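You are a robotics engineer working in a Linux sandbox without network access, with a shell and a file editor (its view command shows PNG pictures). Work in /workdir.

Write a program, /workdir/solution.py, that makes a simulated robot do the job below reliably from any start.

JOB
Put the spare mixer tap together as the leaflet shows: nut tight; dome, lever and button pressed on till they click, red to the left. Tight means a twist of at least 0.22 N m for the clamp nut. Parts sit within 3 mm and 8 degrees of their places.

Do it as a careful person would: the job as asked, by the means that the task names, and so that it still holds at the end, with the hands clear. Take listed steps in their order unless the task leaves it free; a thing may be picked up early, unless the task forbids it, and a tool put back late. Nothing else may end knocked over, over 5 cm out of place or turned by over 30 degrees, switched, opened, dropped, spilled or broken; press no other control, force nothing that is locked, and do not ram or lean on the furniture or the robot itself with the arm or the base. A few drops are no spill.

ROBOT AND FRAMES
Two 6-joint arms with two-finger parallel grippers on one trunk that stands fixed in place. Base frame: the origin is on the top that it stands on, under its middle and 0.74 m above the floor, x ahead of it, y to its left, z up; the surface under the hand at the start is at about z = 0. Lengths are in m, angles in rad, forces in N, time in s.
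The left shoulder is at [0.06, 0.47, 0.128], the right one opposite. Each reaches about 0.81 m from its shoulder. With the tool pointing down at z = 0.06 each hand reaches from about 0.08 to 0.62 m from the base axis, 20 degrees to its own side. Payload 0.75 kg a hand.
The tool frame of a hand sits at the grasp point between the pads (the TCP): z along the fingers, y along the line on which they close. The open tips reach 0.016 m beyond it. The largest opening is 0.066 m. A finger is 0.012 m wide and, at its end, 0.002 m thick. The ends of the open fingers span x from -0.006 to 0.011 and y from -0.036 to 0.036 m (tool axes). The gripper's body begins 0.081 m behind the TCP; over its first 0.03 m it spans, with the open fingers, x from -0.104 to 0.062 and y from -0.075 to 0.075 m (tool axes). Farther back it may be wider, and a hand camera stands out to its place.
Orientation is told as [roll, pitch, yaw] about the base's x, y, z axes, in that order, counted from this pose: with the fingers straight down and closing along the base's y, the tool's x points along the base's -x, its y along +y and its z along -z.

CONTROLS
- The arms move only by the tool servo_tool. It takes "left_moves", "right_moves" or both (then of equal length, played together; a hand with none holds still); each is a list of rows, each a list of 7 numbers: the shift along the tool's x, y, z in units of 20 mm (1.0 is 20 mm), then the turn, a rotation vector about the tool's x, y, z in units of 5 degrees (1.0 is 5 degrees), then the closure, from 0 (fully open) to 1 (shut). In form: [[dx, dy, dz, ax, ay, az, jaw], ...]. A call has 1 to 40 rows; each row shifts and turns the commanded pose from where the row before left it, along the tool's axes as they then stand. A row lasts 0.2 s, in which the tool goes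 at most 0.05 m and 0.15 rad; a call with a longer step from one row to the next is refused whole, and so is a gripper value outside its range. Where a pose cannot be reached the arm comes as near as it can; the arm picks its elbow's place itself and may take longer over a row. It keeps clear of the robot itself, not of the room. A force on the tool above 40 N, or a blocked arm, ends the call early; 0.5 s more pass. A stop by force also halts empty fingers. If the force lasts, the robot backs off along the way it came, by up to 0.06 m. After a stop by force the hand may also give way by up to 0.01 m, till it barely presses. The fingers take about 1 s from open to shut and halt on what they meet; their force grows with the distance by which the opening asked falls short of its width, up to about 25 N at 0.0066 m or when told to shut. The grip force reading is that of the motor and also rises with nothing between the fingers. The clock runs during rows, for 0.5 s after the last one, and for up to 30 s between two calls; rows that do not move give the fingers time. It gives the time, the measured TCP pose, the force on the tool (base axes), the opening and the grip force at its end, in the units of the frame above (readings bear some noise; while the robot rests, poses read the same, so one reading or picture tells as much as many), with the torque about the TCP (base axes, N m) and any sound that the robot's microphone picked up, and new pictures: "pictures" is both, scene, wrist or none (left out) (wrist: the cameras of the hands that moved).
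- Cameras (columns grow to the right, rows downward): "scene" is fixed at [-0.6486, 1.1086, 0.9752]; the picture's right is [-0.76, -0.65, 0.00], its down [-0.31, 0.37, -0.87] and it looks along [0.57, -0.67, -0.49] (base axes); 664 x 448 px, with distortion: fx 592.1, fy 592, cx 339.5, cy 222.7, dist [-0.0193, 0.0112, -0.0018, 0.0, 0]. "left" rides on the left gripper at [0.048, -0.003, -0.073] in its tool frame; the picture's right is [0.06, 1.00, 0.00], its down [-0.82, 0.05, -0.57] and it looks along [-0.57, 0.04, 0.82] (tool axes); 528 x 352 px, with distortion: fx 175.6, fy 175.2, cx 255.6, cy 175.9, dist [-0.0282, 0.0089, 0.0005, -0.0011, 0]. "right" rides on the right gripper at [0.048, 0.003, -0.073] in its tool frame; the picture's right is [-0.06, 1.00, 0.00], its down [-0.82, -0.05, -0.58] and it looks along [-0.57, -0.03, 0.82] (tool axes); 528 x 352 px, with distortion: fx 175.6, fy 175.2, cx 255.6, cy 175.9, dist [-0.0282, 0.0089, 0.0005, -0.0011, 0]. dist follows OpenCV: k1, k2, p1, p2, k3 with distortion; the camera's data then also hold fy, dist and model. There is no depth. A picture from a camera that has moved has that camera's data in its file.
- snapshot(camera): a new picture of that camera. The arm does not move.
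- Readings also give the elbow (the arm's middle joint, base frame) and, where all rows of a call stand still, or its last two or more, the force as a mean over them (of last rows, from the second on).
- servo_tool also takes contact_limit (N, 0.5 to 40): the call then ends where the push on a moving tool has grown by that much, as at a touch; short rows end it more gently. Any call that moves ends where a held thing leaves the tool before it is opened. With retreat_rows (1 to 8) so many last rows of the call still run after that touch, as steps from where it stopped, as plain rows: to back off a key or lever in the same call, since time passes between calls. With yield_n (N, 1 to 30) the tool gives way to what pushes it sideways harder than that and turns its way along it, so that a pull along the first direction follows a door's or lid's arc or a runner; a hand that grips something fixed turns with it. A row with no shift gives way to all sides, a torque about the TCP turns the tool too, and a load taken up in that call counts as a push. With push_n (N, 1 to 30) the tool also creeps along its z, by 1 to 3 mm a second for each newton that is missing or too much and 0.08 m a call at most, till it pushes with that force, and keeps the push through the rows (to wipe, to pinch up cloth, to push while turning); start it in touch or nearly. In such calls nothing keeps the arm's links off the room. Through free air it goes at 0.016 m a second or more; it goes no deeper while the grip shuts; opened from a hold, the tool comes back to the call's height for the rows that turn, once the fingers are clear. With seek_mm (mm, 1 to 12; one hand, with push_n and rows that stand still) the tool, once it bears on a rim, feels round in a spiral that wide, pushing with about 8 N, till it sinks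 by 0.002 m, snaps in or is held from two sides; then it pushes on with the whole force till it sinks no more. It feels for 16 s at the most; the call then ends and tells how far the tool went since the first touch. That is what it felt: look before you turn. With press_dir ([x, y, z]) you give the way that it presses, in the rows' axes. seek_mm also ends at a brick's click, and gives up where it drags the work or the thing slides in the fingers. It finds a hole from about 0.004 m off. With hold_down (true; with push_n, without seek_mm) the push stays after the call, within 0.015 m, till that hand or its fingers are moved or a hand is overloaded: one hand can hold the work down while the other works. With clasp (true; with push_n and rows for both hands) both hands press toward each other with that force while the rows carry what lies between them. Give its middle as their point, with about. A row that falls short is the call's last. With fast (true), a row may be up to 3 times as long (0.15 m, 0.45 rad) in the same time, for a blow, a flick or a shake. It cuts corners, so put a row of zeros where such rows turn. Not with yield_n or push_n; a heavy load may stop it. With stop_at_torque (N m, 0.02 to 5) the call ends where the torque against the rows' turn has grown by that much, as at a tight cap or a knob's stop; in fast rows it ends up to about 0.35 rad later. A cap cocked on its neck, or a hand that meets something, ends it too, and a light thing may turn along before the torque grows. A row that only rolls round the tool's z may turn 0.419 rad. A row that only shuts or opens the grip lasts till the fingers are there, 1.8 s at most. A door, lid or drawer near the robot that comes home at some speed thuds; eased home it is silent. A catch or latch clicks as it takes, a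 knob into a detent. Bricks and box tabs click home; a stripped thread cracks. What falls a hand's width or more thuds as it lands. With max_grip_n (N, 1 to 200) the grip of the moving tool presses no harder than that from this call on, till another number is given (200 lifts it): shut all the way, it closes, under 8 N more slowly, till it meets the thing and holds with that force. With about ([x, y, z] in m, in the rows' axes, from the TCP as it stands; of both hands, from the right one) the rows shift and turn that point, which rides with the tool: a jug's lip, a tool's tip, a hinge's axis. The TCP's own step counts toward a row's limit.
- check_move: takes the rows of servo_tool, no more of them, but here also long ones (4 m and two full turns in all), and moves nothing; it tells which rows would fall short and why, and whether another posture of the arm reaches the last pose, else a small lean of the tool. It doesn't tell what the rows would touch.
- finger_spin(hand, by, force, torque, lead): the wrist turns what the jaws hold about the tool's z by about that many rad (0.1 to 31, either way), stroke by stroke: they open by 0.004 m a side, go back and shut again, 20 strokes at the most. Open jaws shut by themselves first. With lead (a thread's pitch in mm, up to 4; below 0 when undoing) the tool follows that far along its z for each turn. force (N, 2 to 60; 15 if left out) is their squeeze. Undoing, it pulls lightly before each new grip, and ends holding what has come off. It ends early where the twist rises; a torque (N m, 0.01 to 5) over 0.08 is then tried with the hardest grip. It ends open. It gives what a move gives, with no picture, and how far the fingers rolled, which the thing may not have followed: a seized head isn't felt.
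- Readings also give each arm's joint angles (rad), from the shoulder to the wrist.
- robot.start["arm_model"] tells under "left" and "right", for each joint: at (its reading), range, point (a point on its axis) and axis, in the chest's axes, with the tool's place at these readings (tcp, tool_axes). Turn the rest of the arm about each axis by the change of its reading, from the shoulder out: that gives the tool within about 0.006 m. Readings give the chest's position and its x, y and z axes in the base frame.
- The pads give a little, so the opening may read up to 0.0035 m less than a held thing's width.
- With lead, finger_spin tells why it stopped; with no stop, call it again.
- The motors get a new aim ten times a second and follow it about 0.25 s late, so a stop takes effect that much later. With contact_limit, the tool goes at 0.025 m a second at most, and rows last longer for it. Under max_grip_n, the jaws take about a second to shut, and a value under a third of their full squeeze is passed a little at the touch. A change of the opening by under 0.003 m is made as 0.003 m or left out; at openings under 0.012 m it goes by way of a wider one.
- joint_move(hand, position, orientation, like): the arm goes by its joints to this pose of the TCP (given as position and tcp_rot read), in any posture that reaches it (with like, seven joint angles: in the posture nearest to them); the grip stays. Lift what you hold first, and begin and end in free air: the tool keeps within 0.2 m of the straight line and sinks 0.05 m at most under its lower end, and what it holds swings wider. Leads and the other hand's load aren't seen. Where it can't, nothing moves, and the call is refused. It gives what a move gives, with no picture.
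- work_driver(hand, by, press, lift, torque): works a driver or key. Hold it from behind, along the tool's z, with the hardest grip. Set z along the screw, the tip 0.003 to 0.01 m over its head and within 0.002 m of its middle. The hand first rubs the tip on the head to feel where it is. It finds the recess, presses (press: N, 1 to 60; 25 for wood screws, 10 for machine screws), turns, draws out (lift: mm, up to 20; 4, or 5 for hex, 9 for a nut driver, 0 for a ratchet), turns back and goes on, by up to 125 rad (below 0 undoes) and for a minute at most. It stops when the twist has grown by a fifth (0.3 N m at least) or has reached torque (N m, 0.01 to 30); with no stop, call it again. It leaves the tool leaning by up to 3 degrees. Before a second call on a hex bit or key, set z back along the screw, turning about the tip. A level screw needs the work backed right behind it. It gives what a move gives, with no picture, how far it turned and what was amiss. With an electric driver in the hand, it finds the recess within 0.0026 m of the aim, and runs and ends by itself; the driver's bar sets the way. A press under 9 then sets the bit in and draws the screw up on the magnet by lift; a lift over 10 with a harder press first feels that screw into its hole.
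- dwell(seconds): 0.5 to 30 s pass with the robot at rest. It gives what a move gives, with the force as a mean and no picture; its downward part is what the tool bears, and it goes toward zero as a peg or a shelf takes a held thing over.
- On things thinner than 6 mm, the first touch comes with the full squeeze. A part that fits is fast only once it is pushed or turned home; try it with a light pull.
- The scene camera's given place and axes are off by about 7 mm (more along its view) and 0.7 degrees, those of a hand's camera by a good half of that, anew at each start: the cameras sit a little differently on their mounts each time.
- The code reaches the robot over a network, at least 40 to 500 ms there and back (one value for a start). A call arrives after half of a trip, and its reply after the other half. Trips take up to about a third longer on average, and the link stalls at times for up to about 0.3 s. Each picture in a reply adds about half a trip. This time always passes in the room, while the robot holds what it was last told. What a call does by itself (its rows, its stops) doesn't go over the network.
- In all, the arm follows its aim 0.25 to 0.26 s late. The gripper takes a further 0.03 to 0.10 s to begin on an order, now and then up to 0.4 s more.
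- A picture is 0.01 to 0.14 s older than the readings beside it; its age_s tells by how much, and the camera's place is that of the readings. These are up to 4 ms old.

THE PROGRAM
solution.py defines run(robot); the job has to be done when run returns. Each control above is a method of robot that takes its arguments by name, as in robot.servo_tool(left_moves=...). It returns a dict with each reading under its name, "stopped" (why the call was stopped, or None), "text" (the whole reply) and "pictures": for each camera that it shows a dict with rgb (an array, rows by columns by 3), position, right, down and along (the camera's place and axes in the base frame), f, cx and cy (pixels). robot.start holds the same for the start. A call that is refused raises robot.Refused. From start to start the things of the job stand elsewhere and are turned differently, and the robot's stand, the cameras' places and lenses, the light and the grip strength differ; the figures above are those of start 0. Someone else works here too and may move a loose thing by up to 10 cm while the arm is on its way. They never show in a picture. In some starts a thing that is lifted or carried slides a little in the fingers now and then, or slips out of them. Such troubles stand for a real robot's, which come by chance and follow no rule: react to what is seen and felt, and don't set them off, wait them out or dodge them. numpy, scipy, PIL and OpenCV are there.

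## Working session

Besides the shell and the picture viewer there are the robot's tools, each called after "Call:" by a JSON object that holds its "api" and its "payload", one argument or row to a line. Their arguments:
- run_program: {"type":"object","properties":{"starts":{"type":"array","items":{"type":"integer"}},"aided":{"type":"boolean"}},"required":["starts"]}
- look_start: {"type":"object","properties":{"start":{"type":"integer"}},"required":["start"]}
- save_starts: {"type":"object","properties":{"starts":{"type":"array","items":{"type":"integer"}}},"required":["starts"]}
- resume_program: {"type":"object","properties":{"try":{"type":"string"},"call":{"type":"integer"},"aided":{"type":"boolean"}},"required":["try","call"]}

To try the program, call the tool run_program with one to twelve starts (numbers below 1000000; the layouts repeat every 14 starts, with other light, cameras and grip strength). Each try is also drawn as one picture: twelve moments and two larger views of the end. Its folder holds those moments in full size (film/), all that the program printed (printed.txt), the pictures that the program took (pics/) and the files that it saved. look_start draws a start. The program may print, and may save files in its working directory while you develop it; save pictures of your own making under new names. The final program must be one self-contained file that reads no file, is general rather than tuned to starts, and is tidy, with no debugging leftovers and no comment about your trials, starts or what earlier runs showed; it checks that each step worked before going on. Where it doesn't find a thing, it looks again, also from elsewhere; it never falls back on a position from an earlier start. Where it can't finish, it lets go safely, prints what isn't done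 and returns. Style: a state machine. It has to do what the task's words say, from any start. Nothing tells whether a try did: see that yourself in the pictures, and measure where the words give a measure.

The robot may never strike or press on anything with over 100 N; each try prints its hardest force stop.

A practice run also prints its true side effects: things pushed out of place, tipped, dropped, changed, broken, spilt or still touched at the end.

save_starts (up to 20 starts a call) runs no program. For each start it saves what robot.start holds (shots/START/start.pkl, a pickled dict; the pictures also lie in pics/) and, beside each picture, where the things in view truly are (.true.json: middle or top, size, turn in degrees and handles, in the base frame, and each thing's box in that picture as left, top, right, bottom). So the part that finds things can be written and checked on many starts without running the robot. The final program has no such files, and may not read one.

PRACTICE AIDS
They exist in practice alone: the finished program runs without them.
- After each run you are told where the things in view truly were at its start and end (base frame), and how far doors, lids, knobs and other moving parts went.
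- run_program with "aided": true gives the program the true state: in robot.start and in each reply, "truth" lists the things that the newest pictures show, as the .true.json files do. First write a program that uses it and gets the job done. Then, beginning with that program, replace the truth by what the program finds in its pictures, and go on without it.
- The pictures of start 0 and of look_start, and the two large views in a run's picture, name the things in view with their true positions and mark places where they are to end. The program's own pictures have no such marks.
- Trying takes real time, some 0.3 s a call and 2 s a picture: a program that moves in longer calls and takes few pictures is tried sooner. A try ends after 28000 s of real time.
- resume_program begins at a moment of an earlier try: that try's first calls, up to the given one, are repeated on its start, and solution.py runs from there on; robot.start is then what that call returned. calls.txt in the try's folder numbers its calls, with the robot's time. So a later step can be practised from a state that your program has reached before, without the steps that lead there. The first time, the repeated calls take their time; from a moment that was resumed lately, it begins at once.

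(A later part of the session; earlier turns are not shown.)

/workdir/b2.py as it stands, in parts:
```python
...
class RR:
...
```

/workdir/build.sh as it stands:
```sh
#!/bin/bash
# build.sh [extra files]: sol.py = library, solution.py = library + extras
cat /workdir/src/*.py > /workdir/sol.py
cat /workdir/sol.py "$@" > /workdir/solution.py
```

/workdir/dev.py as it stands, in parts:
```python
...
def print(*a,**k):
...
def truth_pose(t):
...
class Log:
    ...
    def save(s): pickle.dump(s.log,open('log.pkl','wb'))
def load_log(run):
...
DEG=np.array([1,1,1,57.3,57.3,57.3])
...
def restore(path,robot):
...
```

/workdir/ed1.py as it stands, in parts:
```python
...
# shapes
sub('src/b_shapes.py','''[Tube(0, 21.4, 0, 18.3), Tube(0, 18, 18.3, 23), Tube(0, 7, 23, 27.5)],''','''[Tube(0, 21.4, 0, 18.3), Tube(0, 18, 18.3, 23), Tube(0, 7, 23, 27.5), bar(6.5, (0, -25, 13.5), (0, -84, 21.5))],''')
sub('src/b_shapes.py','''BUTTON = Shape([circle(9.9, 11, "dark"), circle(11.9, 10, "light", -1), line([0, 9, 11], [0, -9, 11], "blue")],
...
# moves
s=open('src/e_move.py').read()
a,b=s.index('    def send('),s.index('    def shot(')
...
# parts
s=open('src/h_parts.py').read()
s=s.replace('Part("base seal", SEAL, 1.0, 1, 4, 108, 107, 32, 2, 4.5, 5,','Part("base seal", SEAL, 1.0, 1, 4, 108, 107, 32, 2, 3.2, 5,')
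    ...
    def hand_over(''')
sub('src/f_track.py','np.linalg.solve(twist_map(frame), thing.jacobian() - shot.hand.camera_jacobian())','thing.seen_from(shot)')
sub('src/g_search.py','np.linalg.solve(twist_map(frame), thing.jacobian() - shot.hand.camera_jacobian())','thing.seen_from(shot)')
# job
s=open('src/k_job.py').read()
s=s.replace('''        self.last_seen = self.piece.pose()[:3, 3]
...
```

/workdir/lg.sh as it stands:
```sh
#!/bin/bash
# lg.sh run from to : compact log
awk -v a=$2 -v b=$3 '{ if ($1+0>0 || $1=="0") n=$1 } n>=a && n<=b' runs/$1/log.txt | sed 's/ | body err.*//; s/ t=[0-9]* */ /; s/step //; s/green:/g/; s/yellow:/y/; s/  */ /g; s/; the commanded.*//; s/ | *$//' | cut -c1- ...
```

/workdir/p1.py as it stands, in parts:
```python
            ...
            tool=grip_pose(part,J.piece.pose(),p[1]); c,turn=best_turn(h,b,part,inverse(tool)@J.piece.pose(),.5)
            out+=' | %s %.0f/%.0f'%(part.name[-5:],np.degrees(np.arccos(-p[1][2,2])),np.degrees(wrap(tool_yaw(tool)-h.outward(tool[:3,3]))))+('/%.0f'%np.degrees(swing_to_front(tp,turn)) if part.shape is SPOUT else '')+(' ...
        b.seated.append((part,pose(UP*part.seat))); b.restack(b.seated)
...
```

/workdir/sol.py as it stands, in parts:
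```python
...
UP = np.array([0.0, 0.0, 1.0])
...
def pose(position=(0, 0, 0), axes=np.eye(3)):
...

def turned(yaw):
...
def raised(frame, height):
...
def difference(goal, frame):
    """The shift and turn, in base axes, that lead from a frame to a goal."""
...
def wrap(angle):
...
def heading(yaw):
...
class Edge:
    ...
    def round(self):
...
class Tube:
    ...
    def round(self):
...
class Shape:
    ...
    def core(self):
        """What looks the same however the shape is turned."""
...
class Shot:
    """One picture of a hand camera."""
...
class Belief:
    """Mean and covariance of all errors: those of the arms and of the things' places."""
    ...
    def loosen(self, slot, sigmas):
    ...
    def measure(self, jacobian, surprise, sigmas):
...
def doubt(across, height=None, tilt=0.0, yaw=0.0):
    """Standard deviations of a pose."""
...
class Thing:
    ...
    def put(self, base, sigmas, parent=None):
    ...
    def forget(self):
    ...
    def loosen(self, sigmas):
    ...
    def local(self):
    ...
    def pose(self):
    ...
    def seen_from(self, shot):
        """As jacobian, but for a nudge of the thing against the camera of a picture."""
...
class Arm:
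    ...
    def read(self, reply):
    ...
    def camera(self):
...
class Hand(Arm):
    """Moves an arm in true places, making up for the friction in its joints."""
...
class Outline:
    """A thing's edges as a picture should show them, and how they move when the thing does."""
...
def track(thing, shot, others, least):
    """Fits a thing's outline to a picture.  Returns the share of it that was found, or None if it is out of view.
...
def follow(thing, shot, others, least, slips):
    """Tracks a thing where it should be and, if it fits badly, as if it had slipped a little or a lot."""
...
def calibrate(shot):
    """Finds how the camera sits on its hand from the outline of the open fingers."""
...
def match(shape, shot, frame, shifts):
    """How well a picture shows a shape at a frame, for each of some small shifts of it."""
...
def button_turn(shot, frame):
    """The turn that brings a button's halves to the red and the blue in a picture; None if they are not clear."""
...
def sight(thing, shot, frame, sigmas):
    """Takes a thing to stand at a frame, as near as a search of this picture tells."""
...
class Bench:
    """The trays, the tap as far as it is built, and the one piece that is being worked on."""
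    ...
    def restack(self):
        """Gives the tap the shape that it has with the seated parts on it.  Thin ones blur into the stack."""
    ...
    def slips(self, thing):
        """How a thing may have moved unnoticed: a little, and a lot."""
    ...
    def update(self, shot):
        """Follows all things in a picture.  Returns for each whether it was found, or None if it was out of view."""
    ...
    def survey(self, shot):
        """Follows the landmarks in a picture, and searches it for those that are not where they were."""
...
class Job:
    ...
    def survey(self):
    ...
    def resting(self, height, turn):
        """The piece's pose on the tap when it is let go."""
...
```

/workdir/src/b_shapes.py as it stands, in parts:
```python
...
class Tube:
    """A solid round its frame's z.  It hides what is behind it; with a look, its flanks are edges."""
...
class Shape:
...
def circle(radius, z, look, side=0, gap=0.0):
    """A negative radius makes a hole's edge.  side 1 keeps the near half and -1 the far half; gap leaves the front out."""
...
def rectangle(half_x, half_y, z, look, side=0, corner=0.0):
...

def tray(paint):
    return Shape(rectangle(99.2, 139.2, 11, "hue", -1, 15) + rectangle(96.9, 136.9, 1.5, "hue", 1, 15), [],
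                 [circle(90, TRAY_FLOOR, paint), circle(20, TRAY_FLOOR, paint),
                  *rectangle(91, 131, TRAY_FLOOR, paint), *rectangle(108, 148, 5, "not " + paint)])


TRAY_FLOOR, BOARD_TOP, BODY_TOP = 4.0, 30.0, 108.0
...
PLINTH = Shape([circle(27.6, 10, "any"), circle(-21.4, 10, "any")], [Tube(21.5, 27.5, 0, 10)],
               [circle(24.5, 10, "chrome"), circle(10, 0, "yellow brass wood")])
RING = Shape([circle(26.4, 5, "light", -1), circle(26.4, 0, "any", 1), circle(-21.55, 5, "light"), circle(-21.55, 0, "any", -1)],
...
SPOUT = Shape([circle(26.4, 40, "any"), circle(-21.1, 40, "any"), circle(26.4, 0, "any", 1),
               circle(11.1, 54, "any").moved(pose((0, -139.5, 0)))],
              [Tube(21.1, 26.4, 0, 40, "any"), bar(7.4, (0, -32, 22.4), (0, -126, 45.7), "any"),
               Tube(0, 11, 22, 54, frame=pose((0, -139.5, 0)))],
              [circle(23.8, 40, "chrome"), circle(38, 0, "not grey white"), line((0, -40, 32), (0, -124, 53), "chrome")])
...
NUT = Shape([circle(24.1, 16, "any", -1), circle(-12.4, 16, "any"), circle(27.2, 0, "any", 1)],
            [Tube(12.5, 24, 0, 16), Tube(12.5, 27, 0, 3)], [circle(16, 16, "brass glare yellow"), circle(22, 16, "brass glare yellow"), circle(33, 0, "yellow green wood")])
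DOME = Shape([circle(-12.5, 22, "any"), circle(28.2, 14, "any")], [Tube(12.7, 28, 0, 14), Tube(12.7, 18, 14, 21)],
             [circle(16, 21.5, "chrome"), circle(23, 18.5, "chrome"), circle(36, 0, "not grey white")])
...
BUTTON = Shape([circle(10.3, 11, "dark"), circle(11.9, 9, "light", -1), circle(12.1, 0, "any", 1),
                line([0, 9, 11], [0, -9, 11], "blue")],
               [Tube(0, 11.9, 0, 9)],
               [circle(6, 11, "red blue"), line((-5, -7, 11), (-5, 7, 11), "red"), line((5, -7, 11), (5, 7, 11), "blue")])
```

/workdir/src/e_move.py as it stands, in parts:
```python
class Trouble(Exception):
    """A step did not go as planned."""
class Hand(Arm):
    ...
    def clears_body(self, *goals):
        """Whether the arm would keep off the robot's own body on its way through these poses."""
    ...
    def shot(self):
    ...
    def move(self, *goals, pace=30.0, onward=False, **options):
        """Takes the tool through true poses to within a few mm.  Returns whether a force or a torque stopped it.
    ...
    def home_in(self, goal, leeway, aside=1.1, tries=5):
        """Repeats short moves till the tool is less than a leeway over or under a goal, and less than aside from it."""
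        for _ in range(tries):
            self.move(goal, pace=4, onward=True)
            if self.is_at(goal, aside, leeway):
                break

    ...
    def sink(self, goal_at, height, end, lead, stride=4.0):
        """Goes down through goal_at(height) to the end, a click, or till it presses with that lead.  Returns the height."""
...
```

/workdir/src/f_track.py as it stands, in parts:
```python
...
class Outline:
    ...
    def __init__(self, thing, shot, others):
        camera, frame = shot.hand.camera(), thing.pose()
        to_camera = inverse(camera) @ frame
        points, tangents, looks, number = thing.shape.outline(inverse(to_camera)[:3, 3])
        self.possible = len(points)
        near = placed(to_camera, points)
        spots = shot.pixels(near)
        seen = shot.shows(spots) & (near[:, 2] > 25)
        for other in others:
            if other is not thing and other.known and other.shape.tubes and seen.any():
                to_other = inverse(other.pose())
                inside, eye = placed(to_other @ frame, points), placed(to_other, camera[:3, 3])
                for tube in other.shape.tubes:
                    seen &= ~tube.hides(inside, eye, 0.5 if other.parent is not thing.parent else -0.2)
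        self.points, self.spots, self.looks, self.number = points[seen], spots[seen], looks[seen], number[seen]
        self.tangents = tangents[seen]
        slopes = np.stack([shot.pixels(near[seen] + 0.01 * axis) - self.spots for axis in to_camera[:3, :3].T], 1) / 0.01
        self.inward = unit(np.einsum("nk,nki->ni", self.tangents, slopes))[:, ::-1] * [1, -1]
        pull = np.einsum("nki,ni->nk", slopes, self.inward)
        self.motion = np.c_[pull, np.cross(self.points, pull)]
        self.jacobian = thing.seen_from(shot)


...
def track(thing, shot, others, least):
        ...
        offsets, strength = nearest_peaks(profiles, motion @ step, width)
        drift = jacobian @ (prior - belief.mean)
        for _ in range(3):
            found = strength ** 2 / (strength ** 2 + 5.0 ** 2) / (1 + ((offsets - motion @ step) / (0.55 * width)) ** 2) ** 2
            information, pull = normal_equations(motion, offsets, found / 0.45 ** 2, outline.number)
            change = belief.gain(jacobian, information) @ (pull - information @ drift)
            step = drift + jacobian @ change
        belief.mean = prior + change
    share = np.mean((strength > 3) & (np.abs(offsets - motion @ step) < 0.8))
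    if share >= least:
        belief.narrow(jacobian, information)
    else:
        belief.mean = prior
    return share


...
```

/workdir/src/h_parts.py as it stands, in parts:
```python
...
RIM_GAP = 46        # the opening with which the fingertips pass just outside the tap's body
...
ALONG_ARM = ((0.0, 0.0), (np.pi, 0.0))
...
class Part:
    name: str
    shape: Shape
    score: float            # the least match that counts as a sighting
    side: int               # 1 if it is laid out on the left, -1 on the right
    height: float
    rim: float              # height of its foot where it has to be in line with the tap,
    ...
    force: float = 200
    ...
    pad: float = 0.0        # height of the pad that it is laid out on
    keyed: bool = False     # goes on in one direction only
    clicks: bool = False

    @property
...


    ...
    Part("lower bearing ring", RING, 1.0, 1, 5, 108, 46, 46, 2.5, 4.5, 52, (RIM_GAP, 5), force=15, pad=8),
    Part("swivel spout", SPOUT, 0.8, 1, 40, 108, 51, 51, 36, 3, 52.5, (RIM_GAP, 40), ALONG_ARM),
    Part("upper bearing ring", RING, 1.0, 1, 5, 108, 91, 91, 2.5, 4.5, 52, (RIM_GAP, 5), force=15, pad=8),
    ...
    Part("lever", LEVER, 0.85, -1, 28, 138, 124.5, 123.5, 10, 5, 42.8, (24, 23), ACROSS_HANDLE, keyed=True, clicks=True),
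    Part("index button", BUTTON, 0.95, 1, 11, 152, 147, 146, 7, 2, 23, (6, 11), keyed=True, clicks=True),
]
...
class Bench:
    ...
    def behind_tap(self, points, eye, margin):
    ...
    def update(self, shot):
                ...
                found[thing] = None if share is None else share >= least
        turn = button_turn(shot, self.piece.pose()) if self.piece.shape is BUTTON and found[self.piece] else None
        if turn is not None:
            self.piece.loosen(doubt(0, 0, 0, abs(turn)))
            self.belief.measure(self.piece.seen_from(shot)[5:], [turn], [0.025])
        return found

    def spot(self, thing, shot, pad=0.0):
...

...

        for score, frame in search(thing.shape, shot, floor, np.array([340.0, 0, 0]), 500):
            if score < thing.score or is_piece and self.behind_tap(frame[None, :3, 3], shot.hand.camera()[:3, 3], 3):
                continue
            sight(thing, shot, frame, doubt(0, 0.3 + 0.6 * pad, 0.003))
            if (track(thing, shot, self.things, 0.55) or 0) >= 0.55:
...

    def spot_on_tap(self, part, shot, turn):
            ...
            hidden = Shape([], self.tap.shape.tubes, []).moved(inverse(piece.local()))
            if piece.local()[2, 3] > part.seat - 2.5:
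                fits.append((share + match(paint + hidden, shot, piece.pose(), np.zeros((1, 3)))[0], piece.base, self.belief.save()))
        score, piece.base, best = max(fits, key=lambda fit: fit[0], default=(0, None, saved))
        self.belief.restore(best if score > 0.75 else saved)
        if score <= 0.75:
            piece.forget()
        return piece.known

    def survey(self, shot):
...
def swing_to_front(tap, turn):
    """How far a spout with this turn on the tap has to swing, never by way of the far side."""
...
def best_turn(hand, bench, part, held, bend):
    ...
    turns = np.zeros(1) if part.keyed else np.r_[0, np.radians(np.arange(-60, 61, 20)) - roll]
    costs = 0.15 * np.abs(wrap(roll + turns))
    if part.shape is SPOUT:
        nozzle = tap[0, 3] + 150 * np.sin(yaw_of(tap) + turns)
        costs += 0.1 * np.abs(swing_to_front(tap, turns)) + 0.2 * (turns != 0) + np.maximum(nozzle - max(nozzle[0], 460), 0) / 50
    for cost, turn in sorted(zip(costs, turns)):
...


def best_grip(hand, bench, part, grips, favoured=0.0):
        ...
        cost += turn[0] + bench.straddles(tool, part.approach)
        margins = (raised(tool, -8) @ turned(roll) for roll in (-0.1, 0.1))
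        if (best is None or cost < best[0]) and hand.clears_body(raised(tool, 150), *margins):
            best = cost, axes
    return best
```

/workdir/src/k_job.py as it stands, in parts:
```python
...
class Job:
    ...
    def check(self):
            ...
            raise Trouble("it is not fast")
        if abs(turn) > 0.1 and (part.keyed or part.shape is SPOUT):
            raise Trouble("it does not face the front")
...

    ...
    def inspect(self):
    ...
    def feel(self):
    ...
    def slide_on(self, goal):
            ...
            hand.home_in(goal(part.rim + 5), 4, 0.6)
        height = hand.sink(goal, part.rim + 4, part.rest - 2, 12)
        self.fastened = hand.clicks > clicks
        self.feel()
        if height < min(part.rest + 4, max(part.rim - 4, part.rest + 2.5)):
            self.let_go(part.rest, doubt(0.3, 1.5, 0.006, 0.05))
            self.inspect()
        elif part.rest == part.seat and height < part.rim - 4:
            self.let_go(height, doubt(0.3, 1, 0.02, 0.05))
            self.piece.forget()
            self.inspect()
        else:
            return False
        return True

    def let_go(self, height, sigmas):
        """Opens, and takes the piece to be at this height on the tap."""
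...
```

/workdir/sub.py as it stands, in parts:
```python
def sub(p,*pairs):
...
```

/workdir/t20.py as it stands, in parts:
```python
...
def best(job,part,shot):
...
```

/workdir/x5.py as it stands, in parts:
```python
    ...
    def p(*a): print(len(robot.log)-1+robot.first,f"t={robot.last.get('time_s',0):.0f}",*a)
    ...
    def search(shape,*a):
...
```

```bash
cd /workdir && ls shots | tr '\n' ' '; ls runs | tail -40 | tr '\n' ' '; nproc; cat > t22.py <<'EOF'
import sys,glob
from b2 import *
from multiprocessing import Pool
class R:
    def __init__(s,st): s.start=st; s.Refused=Exception
def one(d):
    L=load_log(d); st=L[0][2]; out=[]
    for side in ('left','right'):
        for paint in ('green','yellow'):
            B=Belief(); h=Hand(R(st),side,B); bench=Bench(B); shot=Shot(h,st['pictures'][side]); calibrate(shot)
            th=bench.trays[paint=='yellow']
            r=search(th.shape,shot,lambda p:np.zeros(len(p)),np.array([340.,0,0]),500)
            if not r: out.append(f'{side[0]}{paint[0]} -'); continue
            score,frame=r[0]; sight(th,shot,frame,doubt(0,.3,.003)); o=Outline(th,shot,[]); vis=len(o.spots)/o.possible
            share=track(th,shot,[],0) or 0
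            T=[t for t in st['truth'] if t['name']==paint+' tray']
            e=difference(th.pose(),truth_pose(T[0])) if T else np.zeros(6)
            out.append(f'{side[0]}{paint[0]} sc{score:.2f} sh{share:.2f} v{vis:.2f} y{(np.degrees(e[5])+90)%180-90:4.0f}')
    return d[5:]+' '+' | '.join(out)
with Pool(4) as p:
    for l in p.map(one,sorted(glob.glob('runs/065_*')+glob.glob('runs/060_*'))): print(l)
EOF
./build.sh dev.py x5.py; time python3 t22.py
```

```text
0 1 10 11 12 13 14 15 16 17 18 19 2 20 21 22 23 24 25 26 27 28 29 3 30 31 32 33 4 5 6 7 8 9 054_start1 055_start1 056_start1 057_start1 058_start0 058_start11 058_start3 058_start5 059_start0 059_start11 059_start3 059_start5 060_start14 060_start15 060_start16 060_start18 060_start19 060_start20 060_start21 060_start22 060_start23 060_start24 060_start25 060_start27 061_start14 062_start23 063_start27 064_start22 065_start34 065_start35 065_start36 065_start37 065_start38 065_start39 065_start40 065_start41 065_start42 065_start43 065_start45 065_start46 2
060_start14 lg sc0.80 sh0.70 v0.61 y   0 | ly sc0.39 sh1.00 v0.31 y  -2 | rg sc0.47 sh0.79 v0.39 y -86 | ry sc1.05 sh0.99 v0.83 y   2
060_start15 lg sc0.76 sh1.00 v0.58 y   5 | ly sc0.38 sh0.96 v0.33 y -85 | rg sc0.68 sh0.87 v0.52 y  90 | ry sc0.73 sh1.00 v0.59 y   1
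060_start16 lg sc0.78 sh0.91 v0.59 y   5 | ly sc0.39 sh0.88 v0.34 y -86 | rg sc0.46 sh0.89 v0.43 y  88 | ry sc0.71 sh1.00 v0.58 y  -2
060_start18 lg sc0.66 sh0.86 v0.50 y  -1 | ly sc0.26 sh0.26 v0.41 y -87 | rg sc0.55 sh0.85 v0.44 y   2 | ry sc0.69 sh0.98 v0.59 y   2
060_start19 lg sc0.69 sh0.92 v0.56 y  -1 | ly sc0.45 sh0.97 v0.40 y  -2 | rg sc0.57 sh0.90 v0.43 y   4 | ry sc0.90 sh1.00 v0.91 y   4
060_start20 lg sc1.07 sh0.98 v0.86 y  -2 | ly sc0.54 sh0.92 v0.48 y  87 | rg sc0.54 sh0.78 v0.43 y   2 | ry sc1.06 sh0.99 v0.86 y   0
060_start21 lg sc0.79 sh1.00 v0.62 y   1 | ly sc0.51 sh1.00 v0.42 y   2 | rg sc0.64 sh0.91 v0.49 y   8 | ry sc1.06 sh1.00 v0.88 y   6
060_start22 lg sc0.87 sh0.96 v0.69 y  -1 | ly sc0.43 sh1.00 v0.39 y  89 | rg sc0.59 sh0.72 v0.53 y  85 | ry sc0.75 sh1.00 v0.64 y  -2
060_start23 lg sc0.75 sh0.89 v0.62 y   2 | ly sc0.18 sh0.36 v0.25 y -51 | rg sc0.63 sh0.86 v0.49 y  -2 | ry sc0.66 sh0.93 v0.62 y  -0
060_start24 lg sc0.77 sh0.88 v0.62 y   3 | ly sc0.60 sh0.90 v0.52 y   3 | rg sc0.57 sh0.89 v0.45 y  88 | ry sc0.75 sh0.93 v0.64 y  -1
060_start25 lg sc0.66 sh0.85 v0.55 y   1 | ly sc0.47 sh0.95 v0.42 y   1 | rg - | ry sc0.76 sh1.00 v0.59 y   1
060_start27 lg sc1.06 sh0.99 v0.86 y  -2 | ly sc0.51 sh0.67 v0.51 y  88 | rg sc0.50 sh0.81 v0.40 y  85 | ry sc0.70 sh1.00 v0.65 y  -3
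065_start34 lg sc1.14 sh0.95 v0.88 y  -2 | ly sc0.51 sh1.00 v0.45 y  -3 | rg sc0.48 sh0.69 v0.47 y -89 | ry sc1.06 sh1.00 v0.86 y  -0
065_start35 lg sc0.83 sh1.00 v0.64 y   1 | ly sc0.63 sh0.91 v0.52 y -89 | rg sc0.59 sh0.68 v0.56 y -83 | ry sc1.16 sh1.00 v0.93 y   6
065_start36 lg sc0.77 sh0.91 v0.60 y  -1 | ly sc0.48 sh0.97 v0.45 y  90 | rg sc0.63 sh0.80 v0.52 y  -3 | ry sc0.73 sh1.00 v0.61 y  -2
065_start37 lg sc0.64 sh0.88 v0.56 y   2 | ly sc0.55 sh1.00 v0.44 y   3 | rg sc0.68 sh0.85 v0.53 y  89 | ry sc0.81 sh0.90 v0.71 y  -0
065_start38 lg sc0.71 sh0.96 v0.56 y   3 | ly sc0.31 sh1.00 v0.26 y -84 | rg sc0.48 sh0.71 v0.41 y -90 | ry sc0.73 sh1.00 v0.70 y  -1
065_start39 lg sc0.81 sh0.96 v0.60 y   1 | ly sc0.53 sh1.00 v0.47 y   1 | rg sc0.60 sh0.82 v0.48 y   0 | ry sc1.14 sh1.00 v0.91 y   1
065_start40 lg sc0.72 sh0.94 v0.58 y  -1 | ly - | rg sc0.37 sh0.45 v0.32 y  81 | ry sc0.78 sh1.00 v0.65 y  -2
065_start41 lg sc0.72 sh0.96 v0.61 y  -2 | ly sc0.31 sh0.71 v0.28 y  86 | rg sc0.44 sh1.00 v0.35 y  86 | ry sc0.73 sh1.00 v0.65 y  -3
065_start42 lg sc1.16 sh0.99 v0.88 y   0 | ly sc0.47 sh0.97 v0.40 y   0 | rg sc0.62 sh0.64 v0.59 y -88 | ry sc0.89 sh0.97 v0.84 y   1
065_start43 lg sc0.84 sh1.00 v0.65 y   5 | ly sc0.34 sh0.93 v0.32 y -85 | rg sc0.73 sh0.73 v0.59 y -90 | ry sc0.76 sh0.98 v0.64 y   1
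065_start45 lg sc0.88 sh0.95 v0.67 y   0 | ly sc0.56 sh1.00 v0.48 y  -0 | rg sc0.16 sh0.23 v0.28 y  49 | ry sc0.71 sh1.00 v0.60 y  -1
065_start46 lg sc0.70 sh0.94 v0.58 y  -1 | ly sc0.47 sh0.97 v0.38 y  89 | rg sc0.55 sh0.97 v0.43 y -88 | ry sc0.56 sh1.00 v0.53 y   2
real	0m45.485s
user	1m26.718s
sys	0m2.030s
```

```bash
cd /workdir && for d in runs/060_* runs/065_*; do echo -n "${d#runs/}: "; awk '/ == /{st=$4" "$5" "$6} /snap/{printf "[%s] ", st}' $d/log.txt; echo; done | sed 's/chrome //g; s/index //g'; grep -n "== index button SET" runs/065_start43/log.txt; ./lg.sh 065_start43 540 620 | sed -n '/button SET/,$p' | head -60
```

```text
060_start14: [dome FASTEN] [lever FASTEN ] 
060_start15: 
060_start16: [dome FASTEN] [lever FASTEN ] [button SET] 
060_start18: [dome FASTEN] [lever FASTEN ] 
060_start19: [dome FASTEN] [lever FASTEN ] [button FASTEN] 
060_start20: [dome FASTEN] [lever FASTEN ] [button FASTEN] 
060_start21: [dome FASTEN] [lever FASTEN ] [button FASTEN] 
060_start22: [dome FASTEN] [lever FASTEN ] [button FASTEN] 
060_start23: 
060_start24: [dome FASTEN] [lever FASTEN ] [button FASTEN] 
060_start25: [dome FASTEN] [lever FASTEN ] 
060_start27: 
065_start34: [dome FASTEN] [lever FASTEN ] [button FASTEN] 
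065_start35: 
065_start36: [dome FASTEN] [lever FASTEN ] [button FASTEN] 
065_start37: [dome FASTEN] [lever FASTEN ] [button FASTEN] 
065_start38: [dome FASTEN] [lever FASTEN ] [button FASTEN] 
065_start39: 
065_start40: [dome FASTEN] [lever FASTEN ] [button FASTEN] 
065_start41: [dome FASTEN] [lever FASTEN ] [button FASTEN] 
065_start42: [dome FASTEN] [lever FASTEN ] 
065_start43: [dome SET] [lever FASTEN ] [button FASTEN] 
065_start45: [dome FASTEN] [lever FASTEN ] [button FASTEN] 
065_start46: [dome FASTEN] [lever FASTEN ] 
484:552 t=1026 == index button SET
552 == index button SET
554 button_turn -1
554 look l g0.94 y1.0 body:0.73 button:0.82 ON [ 2.9 -0. 167. ] y-0.3 t0.1 | button err [-0.4 -1.7 1. ] y0 true z166 tilt0
555 z168.7 e[1.1 0.4 7.7] lead 8.4 op 22.5 F[-17 -7] lean 5 roll 7 
556 button_turn -1
556 look l g0.88 y1.0 body:0.73 button:0.76 ON [ -1.5 0.3 168.5] y-0.2 t0.6 | button err [ 0.3 -2.1 0.6] y-0 true z168 tilt0
557 z156.0 e[-0.1 0.4 -3.1] lead 5.3 op 22.5 F[6 3] lean 4 roll 7 
558 button_turn -0
558 look l g0.94 y1.0 body:0.72 button:0.82 ON [ 0. -0.2 156. ] y0.1 t0.2 | button err [-0.4 -1.7 1.1] y-0 true z155 tilt1
559 z149.3 e[0.3 0.3 -2.8] lead 2.5 op 22.5 F[11 4] lean 4 roll 7 
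560 z147.7 e[0.5 0.4 2.6] lead 5.1 op 22.5 F[21 11] lean 4 roll 7 
561 z147.7 e[0.1 0.4 2.6] lead 7.7 op 22.5 F[21 11] lean 5 roll 7 
562 z147.6 e[-0.0 0.1 2.5] lead 10.2 op 22.5 F[-11 -5] lean 5 roll 7 
563 z147.5 e[-0.0 0.1 2.4] lead 12.6 op 22.5 F[-6 -2] lean 5 roll 7 
564 grip (37,) -> 37.5
567 button_turn 0
567 look l g1.0 y0.97 body:0.74 button:0.72 ON [ -0.1 -0.2 147.3] y0.2 t0.0 | button err [-0.5 -1.1 0.4] y-0 true z147 tilt0
567 == index button FASTEN
569 button_turn 0
569 look l g1.0 y1.0 body:0.74 button:0.87 ON [ 0. -0.2 147.4] y0.4 t0.1 | button err [-0.5 -1.2 0.5] y-0 true z147 tilt0
571 button_turn 4
571 look l g1.0 y1.0 body:0.69 button:0.82 ON [ -0. -0.3 147.4] y3.8 t0.1 | button err [-0.3 -1.2 0.4] y3 true z147 tilt0
572 z164.8 e[0.5 -0.6 0.3] lead 1.4 op 6.9 F[-16 -9] lean 0 roll 0 
573 z160.5 e[-0.5 -0.3 0.0] lead 1.4 op 6.9 F[19 7] lean 0 roll -0 
574 z158.0 e[-0.0 0.1 9.6] lead 10.9 op 6.9 F[-20 -6] lean 1 roll 0 
575 z157.9 e[0.1 0.1 3.8] lead 14.7 op 6.9 F[19 16] lean 0 roll -0 
 >> 576 servo_tool ['heard: snap']
576 z156.9 e[-0.4 0.1 3.1] lead 17.8 op 6.9 F[10 13] lean 1 roll -0 
577 == index button CHECK
580 button_turn -3
580 look l g1.0 y0.98 body:0.71 button:0.67 ON [ -0. -0.1 146.1] y1.3 t0.1 | button err [-0.5 -1. 0.2] y1 true z146 tilt0
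580 == index button CLEAR
581 grip (66.0,) -> 65.69999999999999
582 == END waiting 0
```

```bash
cd /workdir && ./lg.sh 065_start42 605 700 | head -50; echo; ./lg.sh 065_start46 585 700 | head -50
```

```text
605 look r g0.87 y1.0 body:0.73 lever:0.74 ON [ 0.2 -0.1 123. ] y0.5 t0.2 | lever err [-5.1 0.6 -0.6] y1 true z124 tilt0
605 == index button FIND
608 look l g0.98 body:0.7 |
608 search [(0.53, 628, 113, -142), (0.42, 565, 166, -153)]
610 look l g1.0 body:0.63 |
610 search [(1.25, 191, 372, -87), (0.38, 662, 111, -133), (0.28, 584, 164, -146)]
610 == index button PICK
 >> 611 check: body
 >> 612 check: body
 >> 613 check: body
 >> 614 check: body
 >> 615 check: body
 >> 616 check: body
 >> 617 check: body
 >> 618 check: body
 >> 619 check: body
 >> 620 check: body
 >> 621 check: body
 >> 622 check: body
 >> 623 check: body
 >> 624 check: body
 >> 625 check: body
 >> 626 check: body
 >> 627 check: body
 >> 628 check: body
 >> 629 check: body
 >> 630 check: body
 >> 631 check: body
 >> 632 check: body
 >> 634 check: body
 >> 635 check: body
 >> 636 check: body
 >> 637 check: body
 >> 638 check: body
 >> 639 check: body
 >> 641 check: body
 >> 642 check: body
644 button_turn -0
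644 look l g0.97 button:0.74 | button err [-6.3 -0.2 0.1] y-0 true z0 tilt0
 >> 645 servo_tool ["left hand out of reach, approached as far as the arm can: row 2 (row 2: the arm would meet the robot's body; short by 0.01 m and 
index button, pick: the left arm cannot go there
645 == index button RECOVER
646 grip (79.9,) -> 65.9
647 == index button FIND
649 look l g1.0 |
649 search [(1.33, 192, 374, -84)]
649 == index button PICK
 >> 650 check: body
 >> 651 check: body
 >> 652 check: body

585 look l g0.99 body:0.86 |
585 search []
585 search [(1.23, 163, 355, -117), (0.31, 642, 126, -131)]
585 == index button PICK
 >> 586 check: body
 >> 587 check: body
 >> 588 check: body
 >> 589 check: body
 >> 590 check: body
 >> 592 check: body
 >> 593 check: body
 >> 594 check: body
 >> 595 check: body
 >> 596 check: body
 >> 597 check: body
600 button_turn -2
600 look l g1.0 button:0.72 | button err [-3.3 4.4 -0. ] y1 true z0 tilt0
602 button_turn -0
602 look l g0.93 button:0.8 | button err [-3.4 4.5 -0. ] y1 true z0 tilt0
604 button_turn 0
604 look l g0.78 button:0.74 | button err [-3.7 4.5 -0. ] y1 true z0 tilt0
605 z13.5 e[-0.7 0.8 -0.8] lead 0.7 op 38.0 F[-3 -1] lean 15 roll -146 
 >> 606 servo_tool ['stopped in row 6 (left hand): the force on the tool passed its limit at 44 N (the readings are from after the stop)
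606 z10.1 e[0.6 -0.2 5.8] lead -1.7 op 37.2 F[-1 4] lean 15 roll -146 
 >> 607 servo_tool ['stopped in row 3 (left hand): the force on the tool passed its limit at 52 N (the readings are from after the stop)
607 z10.1 e[0.6 -0.3 5.8] lead -1.7 op 37.2 F[-1 3] lean 15 roll -146 
 >> 608 servo_tool ['stopped in row 4 (left hand): the force on the tool passed its limit at 48 N (the readings are from after the stop)
608 z10.0 e[0.6 -0.3 5.7] lead -1.7 op 37.4 F[-0 2] lean 15 roll -146 
 >> 609 servo_tool ['stopped in row 3 (left hand): the force on the tool passed its limit at 44 N (the readings are from after the stop)
609 z9.9 e[0.7 -0.4 5.7] lead -1.7 op 37.4 F[-1 3] lean 15 roll -146 
 >> 610 servo_tool ['stopped in row 4 (left hand): the force on the tool passed its limit at 41 N (the readings are from after the stop)
610 z9.9 e[0.8 -0.5 5.7] lead -1.7 op 37.4 F[-0 2] lean 15 roll -146 
611 button_turn -1
611 look l g0.79 button:0.67 | button err [-3.9 4.5 -0. ] y1 true z0 tilt0
612 grip (0, 200) -> 22.1
614 z46.2 e[0.1 0.3 1.2] lead -3.1 op 0.0 F[5 -5] lean 15 roll -146 
615 look l g1.0 | button err [-2.6 -4.5 46.2] y1 true z0 tilt0
index button, pick: the fingers do not hold it
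615 == index button RECOVER
616 grip (14.0,) -> 14.0
617 == index button FIND
619 look l g1.0 |
619 search []
619 search [(1.24, 162, 362, -122)]
619 == index button PICK
 >> 620 check: body
 >> 621 check: body
 >> 622 check: body
 >> 623 check: body
 >> 624 check: body
```

```bash
cd /workdir && mkdir -p bak/src_065 && cp src/*.py bak/src_065/ && cat > e1.py <<'EOF'
from sub import *
sub('src/f_track.py',
"        self.possible = len(points)\n","",
"    share = np.mean((strength > 3) & (np.abs(offsets - motion @ step) < 0.8))","    share = float(np.mean((strength > 3) & (np.abs(offsets - motion @ step) < 0.8)))")
sub('src/b_shapes.py',
'''def tray(paint):
    return Shape(rectangle(99.2, 139.2, 11, "hue", -1, 15) + rectangle(96.9, 136.9, 1.5, "hue", 1, 15), [],
                 [circle(90, TRAY_FLOOR, paint), circle(20, TRAY_FLOOR, paint),
                  *rectangle(91, 131, TRAY_FLOOR, paint), *rectangle(108, 148, 5, "not " + paint)])
''','''def tray(paint):
    floor = "yellow glare" if paint == "yellow" else paint
    return Shape(rectangle(99.2, 139.2, 11, "hue", -1, 15) + rectangle(96.9, 136.9, 1.5, "hue", 1, 15), [],
                 [circle(90, TRAY_FLOOR, floor), circle(20, TRAY_FLOOR, floor),
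                  *rectangle(91, 131, TRAY_FLOOR, floor), *rectangle(108, 148, 5, "not " + paint)])
''',
'circle(10, 0, "yellow brass wood")','circle(10, 0, "yellow glare brass wood")',
'''[Tube(12.5, 24, 0, 16), Tube(12.5, 27, 0, 3)], [circle(16, 16, "brass glare yellow"), circle(22, 16, "brass glare yellow"), circle(33, 0, "yellow green wood")])''',
'''[Tube(12.5, 24, 0, 16), Tube(12.5, 27, 0, 3)],
            [circle(16, 16, "brass glare yellow"), circle(22, 16, "brass glare yellow"), circle(33, 0, "yellow glare green wood")])''')
sub('src/h_parts.py',
'''    keyed: bool = False     # goes on in one direction only
''','''    keyed: bool = False     # goes on in one direction only
    swivels: bool = False   # can be turned to the front when it is on
''',
'(RIM_GAP, 40), ALONG_ARM),','(RIM_GAP, 40), ALONG_ARM, swivels=True),',
'(6, 11), keyed=True, clicks=True)','(6, 11), swivels=True, clicks=True)',
'''        for score, frame in search(thing.shape, shot, floor, np.array([340.0, 0, 0]), 500):
            if score < thing.score or is_piece and self.behind_tap(frame[None, :3, 3], shot.hand.camera()[:3, 3], 3):
                continue
''','''        def doubtful(frame):
            """The tap mirrors other things, and of a tray on the far side there is only a corner to be seen."""
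            if is_piece:
                return self.behind_tap(frame[None, :3, 3], shot.hand.camera()[:3, 3], 3)
            return thing in self.trays and shot.hand.sign * frame[1, 3] < 0

        for score, frame in search(thing.shape, shot, floor, np.array([340.0, 0, 0]), 500):
            if score < thing.score or doubtful(frame):
                continue
''',
'''            if piece.local()[2, 3] > part.seat - 2.5:
                fits.append((share + match(paint + hidden, shot, piece.pose(), np.zeros((1, 3)))[0], piece.base, self.belief.save()))
        score, piece.base, best = max(fits, key=lambda fit: fit[0], default=(0, None, saved))
        self.belief.restore(best if score > 0.75 else saved)
        if score <= 0.75:
            piece.forget()
        return piece.known
''','''            score = share + 0.5 * match(paint + hidden, shot, piece.pose(), np.zeros((1, 3)))[0]
            if score > 0.5 and piece.local()[2, 3] > part.seat - 1.7:
                fits.append((score, piece.base, self.belief.save()))
        _, piece.base, best = max(fits, key=lambda fit: fit[0], default=(0, None, saved))
        self.belief.restore(best)
        if fits:
            self.measure_button(shot)
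        else:
            piece.forget()
        return piece.known
''',
'''        turn = button_turn(shot, self.piece.pose()) if self.piece.shape is BUTTON and found[self.piece] else None
        if turn is not None:
            self.piece.loosen(doubt(0, 0, 0, abs(turn)))
            self.belief.measure(self.piece.seen_from(shot)[5:], [turn], [0.025])
        return found
''','''        if found[self.piece]:
            self.measure_button(shot)
        return found

    def measure_button(self, shot):
        turn = button_turn(shot, self.piece.pose()) if self.piece.shape is BUTTON else None
        if turn is not None:
            self.piece.loosen(doubt(0, 0, 0, abs(turn)))
            self.belief.measure(self.piece.seen_from(shot)[5:], [turn], [0.025])
''',
'''    costs = 0.15 * np.abs(wrap(roll + turns))
''','''    costs = 0.15 * np.abs(wrap(roll + turns)) + 0.25 * part.swivels * (turns != 0)
''',
'''0.1 * np.abs(swing_to_front(tap, turns)) + 0.2 * (turns != 0) + np''','''0.1 * np.abs(swing_to_front(tap, turns)) + np''',
'''        margins = (raised(tool, -8) @ turned(roll) for roll in (-0.1, 0.1))
        if (best is None or cost < best[0]) and hand.clears_body(raised(tool, 150), *margins):
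''','''        near = pose(-8 * heading(outward)) @ tool
        way = raised(near, 150), raised(near @ pose(-85 * UP), 30), near @ turned(0.1), raised(near, -8) @ turned(-0.1)
        if (best is None or cost < best[0]) and hand.clears_body(*way):
''')
sub('src/e_move.py',
'''            self.move(goal, pace=4, onward=True)
            if self.is_at''','''            if self.move(goal, pace=4, onward=True):
                raise Trouble("the hand has met something")
            if self.is_at''')
sub('src/k_job.py',
'''(part.keyed or part.shape is SPOUT):''','''(part.keyed or part.swivels):''',
'''        height = hand.sink(goal, part.rim + 4, part.rest - 2, 12)
        self.fastened = hand.clicks > clicks
        self.feel()
        if height < min(part.rest + 4, max(part.rim - 4, part.rest + 2.5)):
            self.let_go(part.rest, doubt(0.3, 1.5, 0.006, 0.05))
            self.inspect()
        elif part.rest == part.seat and height < part.rim - 4:
            self.let_go(height, doubt(0.3, 1, 0.02, 0.05))
            self.piece.forget()
            self.inspect()
        else:
            return False
        return True
''','''        height = hand.sink(goal, part.rim + 4, part.rest - 2 * (part.shape is not BUTTON), 12)
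        self.fastened = hand.clicks > clicks
        self.feel()
        if height > max(part.rim - 4, part.rest + 2.5) or height > part.rest + 4 and part.rest > part.seat:
            return False
        self.let_go(max(part.rest, height - 4), doubt(0.3, 1.5, 0.006, 0.05))
        self.inspect()
        return True
''')
EOF
python3 e1.py && ./build.sh dev.py x5.py && cat t21.py && cat t20.py | head -40
```

```text
from b2 import *
src=open('t20.py').read(); exec(src[src.index('def best'):src.index('for d in')].replace("[0]))\n    B.belief.restore(saved)","[0],piece.local(),piece.pose()))\n    B.belief.restore(saved)").replace("key=sum","key=lambda f:f[0]+f[1]"))
ims=[]
for d in sorted(glob.glob('runs/065_start*'))[3:9]:
    lines=open(d+'/log.txt').read().split('\n'); L=load_log(d)
    for i,l in enumerate(lines):
        m=re.match(r'(\d+) t=\d+ == (base seal|chrome plinth) CHECK$',l)
        if not m: continue
        nxt=[k for k in lines[i+1:i+5] if ' look ' in k]
        job=restore(f'{d}/ck_{int(m.group(1)):03d}.pkl',RR()); h=job.hand; r=L[int(nxt[0].split()[0])][2]
        h.read(r); s=Shot(h,r['pictures'][h.side]); job.tap.loosen(doubt(1.5,0,0,.015)); job.bench.update(s); part=job.part
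        if not job.is_seated(): continue
        if part is PARTS[0]: job.bench.seated.append((part,job.resting(part.seat,0))); job.bench.restack()
        f=best(job,PARTS[1],s); print(d[-2:],part.name,'%.2f %.2f'%f[:2],f[2][:3,3],np.degrees(tilt_of(f[2])).round())
        job.piece.put(f[2],doubt(1),job.tap); u=(s.pixels(placed(inverse(h.camera()),job.bench.on_axis(65)))*3).astype(int)
        ims.append(draw(s,job.bench.things[2:][::-1][:1],3)[u[1]-130:u[1]+130,u[0]-100:u[0]+100])
cv2.imwrite('v/a.png',np.vstack([np.hstack(ims[0::2]),np.hstack(ims[1::2])]))
"""on-tap search, piece present (CHECK) and absent (the next part on the same picture)"""
from b2 import *
from collections import defaultdict
R=defaultdict(list)
def best(job,part,shot):
    B=job.bench; piece=job.piece; B.take_up(part); saved=B.belief.save(); fits=[]
    paint = Shape([], part.shape.tubes, part.shape.paints[:1])
    frames=[pose(UP*h) for h in np.arange(part.seat, part.rim + 4, 4)]
    if part.height<=10 and not part.clicks: frames += [hanging(low * np.pi / 4, tilt) for low in range(8) for tilt in (0.22, 0.42)]
    for frame in frames:
        B.belief.restore(saved); piece.put(frame,doubt(2, 2, 0.07, 0.15) if frame[2, 3] > part.rim - 10 else doubt(0.5, 2, 0.04, 0.15),job.tap)
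        share=track(piece,shot,B.things,0) or 0; hidden = Shape([], job.tap.shape.tubes, []).moved(inverse(piece.local()))
        if piece.local()[2,3]>part.seat-2.5: fits.append((share,match(paint + hidden, shot, piece.pose(), np.zeros((1, 3)))[0]))
    B.belief.restore(saved); piece.forget()
    return max(fits,key=sum,default=(0,0))
for d in sorted(glob.glob('runs/065_start*'))[2:9]:
    lines=open(d+'/log.txt').read().split('\n'); L=load_log(d)
    for i,l in enumerate(lines):
        m=re.match(r'(\d+) t=\d+ == (.*) CHECK$',l)
        if not m: continue
        nxt=[k for k in lines[i+1:i+5] if ' look ' in k]
        job=restore(f'{d}/ck_{int(m.group(1)):03d}.pkl',RR()); h=job.hand; r=L[int(nxt[0].split()[0])][2]
        h.read(r); s=Shot(h,r['pictures'][h.side]); job.tap.loosen(doubt(1.5,0,0,.015)); job.bench.update(s); part=job.part
        if not job.is_seated(): continue
        turn=yaw_of(job.piece.local()); R[part.name,'present'].append(best(job,part,s))
        if len(job.waiting)>1:
            job.bench.seated.append((part,job.resting(part.seat,turn))); job.bench.restack(); R[job.waiting[1].name,'absent'].append(best(job,job.waiting[1],s))
for k in sorted(R): print(*k,' '.join('%.2f%+.2f'%v for v in R[k]))
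```

```bash
cd /workdir && cat > t23.py <<'EOF'
"""re-spotting the tap with its stack after it was moved"""
from b2 import *
from multiprocessing import Pool
import sol
def one(d):
    lines=open(d+'/log.txt').read().split('\n'); L=load_log(d); out=[]
    for i,l in enumerate(lines):
        m=re.match(r'(\d+) t=\d+ == (.*) FIND$',l)
        if not m: continue
        nxt=[k for k in lines[i+1:i+5] if ' look ' in k]
        if not nxt: continue
        job=restore(f'{d}/ck_{int(m.group(1)):03d}.pkl',RR()); side=nxt[0].split()[3]; h=job.hands[side=='r']
        n=int(nxt[0].split()[0]); r=L[n][2]
        h.read(r); s=Shot(h,r['pictures'][h.side]); job.piece.forget(); true=job.tap.pose()
        job.tap.put(pose((50,-60,0))@true@turned(.3),doubt(1,0,0,.01))
        f=job.bench.survey(s); e=difference(job.tap.pose(),true)*DEG
        out.append(f"{m.group(2).split()[-1][:4]}:{f[job.tap]} "+('%.0f/%.0f'%(np.hypot(*e[:2]),e[5]) if f[job.tap] else ''))
    return d[-2:]+' '+' | '.join(out)
with Pool(2) as p:
    for l in p.map(one,['runs/065_start%d'%k for k in (34,37,38,40,41,43)]): print(l)
EOF
time python3 t23.py; python3 t22.py | grep -E "start(46|23|18)"
```

```text
34 seal:True 75/2 | plin:False  | ring:True 77/0 | spou:False  | ring:False  | cart:False  | nut:False  | dome:False  | leve:False  | butt:False 
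37 seal:False  | plin:True 1/-0 | ring:False  | spou:True 2/-0 | ring:False  | cart:True 2/0 | nut:True 4/0 | dome:True 4/0 | leve:False  | butt:False 
38 seal:False  | plin:True 5/0 | ring:False  | spou:True 1/-0 | ring:False  | cart:True 2/0 | nut:False  | dome:False  | leve:False  | butt:False 
40 seal:False  | plin:True 3/0 | ring:False  | spou:True 2/-0 | ring:False  | cart:False  | nut:False  | dome:False  | leve:False  | butt:False 
41 seal:False  | plin:True 4/0 | ring:False  | spou:True 2/0 | ring:False  | cart:True 5/-2 | nut:True 5/1 | dome:True 4/1 | leve:True 5/1 | butt:False 
43 seal:False  | plin:True 3/-0 | ring:False  | spou:False  | ring:False  | cart:False  | nut:False  | dome:False  | leve:False  | butt:False 
real	0m50.076s
user	1m38.207s
sys	0m0.601s
multiprocessing.pool.RemoteTraceback: 
"""
Traceback (most recent call last):
  File "/workdir/t22.py", line 14, in one
    score,frame=r[0]; sight(th,shot,frame,doubt(0,.3,.003)); o=Outline(th,shot,[]); vis=len(o.spots)/o.possible
                                                                                                     ^^^^^^^^^^
AttributeError: 'Outline' object has no attribute 'possible'
"""

The above exception was the direct cause of the following exception:

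Traceback (most recent call last):
  File "/workdir/t22.py", line 21, in <module>
    for l in p.map(one,sorted(glob.glob('runs/065_*')+glob.glob('runs/060_*'))): print(l)
             ~~~~~^^^^^^^^^^^^^^^^^^^^^^^^^^^^^^^^^^^^^^^^^^^^^^^^^^^^^^^^^^^^^
AttributeError: 'Outline' object has no attribute 'possible'
```

```bash
cd /workdir && sed -i 's/vis=len(o.spots)\/o.possible/vis=0/' t22.py && cat > t23.py <<'EOF'
"""re-spotting the tap with its stack after it was moved"""
from b2 import *
from multiprocessing import Pool
import sol
def one(d):
    lines=open(d+'/log.txt').read().split('\n'); L=load_log(d); out=[]
    for i,l in enumerate(lines):
        m=re.match(r'(\d+) t=\d+ == (.*) CHECK$',l)
        if not m: continue
        nxt=[k for k in lines[i+1:i+5] if ' look ' in k]
        if not nxt: continue
        job=restore(f'{d}/ck_{int(m.group(1)):03d}.pkl',RR()); side=nxt[0].split()[3]; h=job.hands[side=='r']
        n=int(nxt[0].split()[0]); r=L[n][2]
        h.read(r); s=Shot(h,r['pictures'][h.side]); job.bench.update(s); job.bench.seated.append((job.part,job.piece.local())); job.bench.restack(); job.piece.forget(); true=job.tap.pose()
        job.tap.put(pose((50,-60,0))@true@turned(.3),doubt(1,0,0,.01))
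        sv=job.bench.belief.save(); q=follow(job.tap,s,job.bench.things,.45,job.bench.slips(job.tap)); job.bench.belief.restore(sv)
        c=search(job.tap.shape,s,lambda p:np.zeros(len(p)),np.array([340.,0,0]),500)
        f=job.bench.survey(s); e=difference(job.tap.pose(),true)*DEG
        out.append(f"{m.group(2).split()[-1][:4]}: q{q or 0:.2f} c{c[0][0] if c else 0:.2f} "+('%.0f/%.0f'%(np.hypot(*e[:2]),e[5]) if f[job.tap] else 'NO'))
    return d[-2:]+' '+' | '.join(out)
with Pool(2) as p:
    for l in p.map(one,['runs/065_start%d'%k for k in (34,37,38,40,41,43)]): print(l)
EOF
time python3 t23.py; python3 t22.py | grep -E "start(46|23|18)"
```

```text
060_start18 lg sc0.66 sh0.86 v0.00 y  -1 | ly sc0.26 sh0.26 v0.00 y -87 | rg sc0.55 sh0.85 v0.00 y   2 | ry sc0.70 sh0.98 v0.00 y   2
060_start23 lg sc0.75 sh0.89 v0.00 y   2 | ly sc0.19 sh0.36 v0.00 y -51 | rg sc0.63 sh0.86 v0.00 y  -2 | ry sc0.67 sh0.93 v0.00 y  -0
065_start46 lg sc0.70 sh0.94 v0.00 y  -1 | ly sc0.48 sh0.97 v0.00 y  89 | rg sc0.55 sh0.97 v0.00 y -88 | ry sc0.66 sh1.00 v0.00 y   2multiprocessing.pool.RemoteTraceback: 
"""
Traceback (most recent call last):
  File "/workdir/t23.py", line 17, in one
    c=search(job.tap.shape,s,lambda p:np.zeros(len(p)),np.array([340.,0,0]),500)
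  File "/workdir/sol.py", line 989, in search
    scores.append(match(core, shot, pose(places[-1].mean(0)), places[-1] - places[-1].mean(0)))
                  ~~~~~^^^^^^^^^^^^^^^^^^^^^^^^^^^^^^^^^^^^^^^^^^^^^^^^^^^^^^^^^^^^^^^^^^^^^^^
  File "/workdir/sol.py", line 938, in match
    points, _, looks, number = shape.visible(shape.paints, eye)
                               ~~~~~~~~~~~~~^^^^^^^^^^^^^^^^^^^
  File "/workdir/sol.py", line 188, in visible
    points = np.vstack([edge.points for edge in edges])
ValueError: need at least one array to concatenate
"""

The above exception was the direct cause of the following exception:

Traceback (most recent call last):
  File "/workdir/t23.py", line 22, in <module>
    for l in p.map(one,['runs/065_start%d'%k for k in (34,37,38,40,41,43)]): print(l)
             ~~~~~^^^^^^^^^^^^^^^^^^^^^^^^^^^^^^^^^^^^^^^^^^^^^^^^^^^^^^^^^
ValueError: need at least one array to concatenate

real	2m3.114s
user	3m44.140s
sys	0m0.357s
```

```bash
cd /workdir && sed -i 's/job.bench.seated.append((job.part,job.piece.local()))/job.bench.seated.append((job.part,job.resting(job.part.seat,0)))/; s/(34,37,38,40,41,43)/(34,37,40,43)/' t23.py && time python3 t23.py
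```

```text
34 seal: q0.19 c1.20 0/0 | plin: q0.15 c0.95 0/-0 | ring: q0.20 c0.98 0/0 | spou: q0.19 c0.59 NO | ring: q0.19 c0.80 1/-0 | cart: q0.15 c1.12 0/-0 | nut: q0.21 c1.07 0/-0 | dome: q0.20 c0.94 0/-0 | leve: q0.19 c0.90 0/0 | butt: q0.20 c1.01 1/-0
37 seal: q0.21 c1.13 0/-0 | plin: q0.15 c0.99 0/0 | ring: q0.19 c0.97 0/-0 | spou: q0.22 c0.85 0/-0 | ring: q0.22 c0.84 0/-0 | cart: q0.22 c1.09 0/0 | nut: q0.27 c1.10 0/0 | dome: q0.21 c0.97 0/-0 | leve: q0.26 c1.00 1/1 | butt: q0.26 c1.07 0/-0
40 seal: q0.25 c1.14 0/0 | plin: q0.23 c0.81 0/-0 | ring: q0.23 c0.90 1/0 | spou: q0.30 c0.61 NO | ring: q0.23 c0.77 1/0 | cart: q0.24 c1.10 0/0 | nut: q0.27 c1.12 0/0 | dome: q0.26 c0.85 0/0 | leve: q0.31 c0.82 0/0 | butt: q0.29 c1.08 0/-0
43 seal: q0.21 c1.20 1/0 | plin: q0.16 c0.97 0/0 | ring: q0.18 c0.97 0/0 | spou: q0.20 c0.63 NO | ring: q0.16 c0.84 0/0 | cart: q0.20 c1.14 0/0 | nut: q0.28 c1.08 0/0 | dome: q0.23 c0.96 0/0 | leve: q0.15 c0.99 0/0 | butt: q0.25 c1.05 0/0
real	1m22.201s
user	2m38.225s
sys	0m0.335s
```

```bash
cd /workdir && cat > t24.py <<'EOF'
from b2 import *
for k in (34,40,43):
    d='runs/065_start%d'%k
    lines=open(d+'/log.txt').read().split('\n'); L=load_log(d); out=[]
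    for i,l in enumerate(lines):
        m=re.match(r'(\d+) t=\d+ == (.*spout) CHECK$',l)
        if not m: continue
        nxt=[k for k in lines[i+1:i+5] if ' look ' in k]
        job=restore(f'{d}/ck_{int(m.group(1)):03d}.pkl',RR()); side=nxt[0].split()[3]; h=job.hands[side=='r']
        n=int(nxt[0].split()[0]); r=L[n][2]
        h.read(r); s=Shot(h,r['pictures'][h.side]); job.bench.update(s); job.bench.seated.append((job.part,job.resting(job.part.seat,0))); job.bench.restack(); job.piece.forget(); true=job.tap.pose()
        sv=job.bench.belief.save()
        print('true',match(job.tap.shape,s,true,np.zeros((1,3))),match(job.tap.shape.core(),s,true,np.zeros((1,3))),track(job.tap,s,job.bench.things,2))
        for sc,f in search(job.tap.shape,s,lambda p:np.zeros(len(p)),np.array([340.,0,0]),500):
            job.bench.belief.restore(sv); sight(job.tap,s,f,doubt(0,.3,.003)); print('  ',round(sc,2),difference(f,true)*DEG,track(job.tap,s,job.bench.things,2))
EOF
python3 t24.py
```

```text
true [0.73] [0.48] 0.7065637065637066
   0.59 [ 338.87 -439.5     0.01   -0.02    0.41  138.89] 0.2360248447204969
   0.42 [ 332.87 -335.5     0.01   -0.07    0.42  150.92] 0.25077399380804954
   0.38 [ 313.87 -317.      0.01    0.28   -0.31 -142.93] 0.28013029315960913
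true [0.66] [0.26] 0.6821428571428572
   0.61 [ 150.76 -490.88   -0.4     0.1     0.4   155.43] 0.3470031545741325
   0.61 [  68.26 -410.38   -0.4     0.28   -0.11  -40.54] 0.37282229965156793
   0.6 [  88.76 -488.38   -0.4     0.28    0.12   50.57] 0.3067484662576687
true [0.71] [0.4] 0.6773049645390071
   0.63 [ 225.49 -476.94    0.14    0.06    0.33   98.73] 0.2807570977917981
   0.62 [ 191.49 -481.94    0.14    0.07    0.32   94.43] 0.28391167192429023
   0.48 [  95.99 -308.94    0.14    0.28    0.09  -27.62] 0.3829113924050633
```

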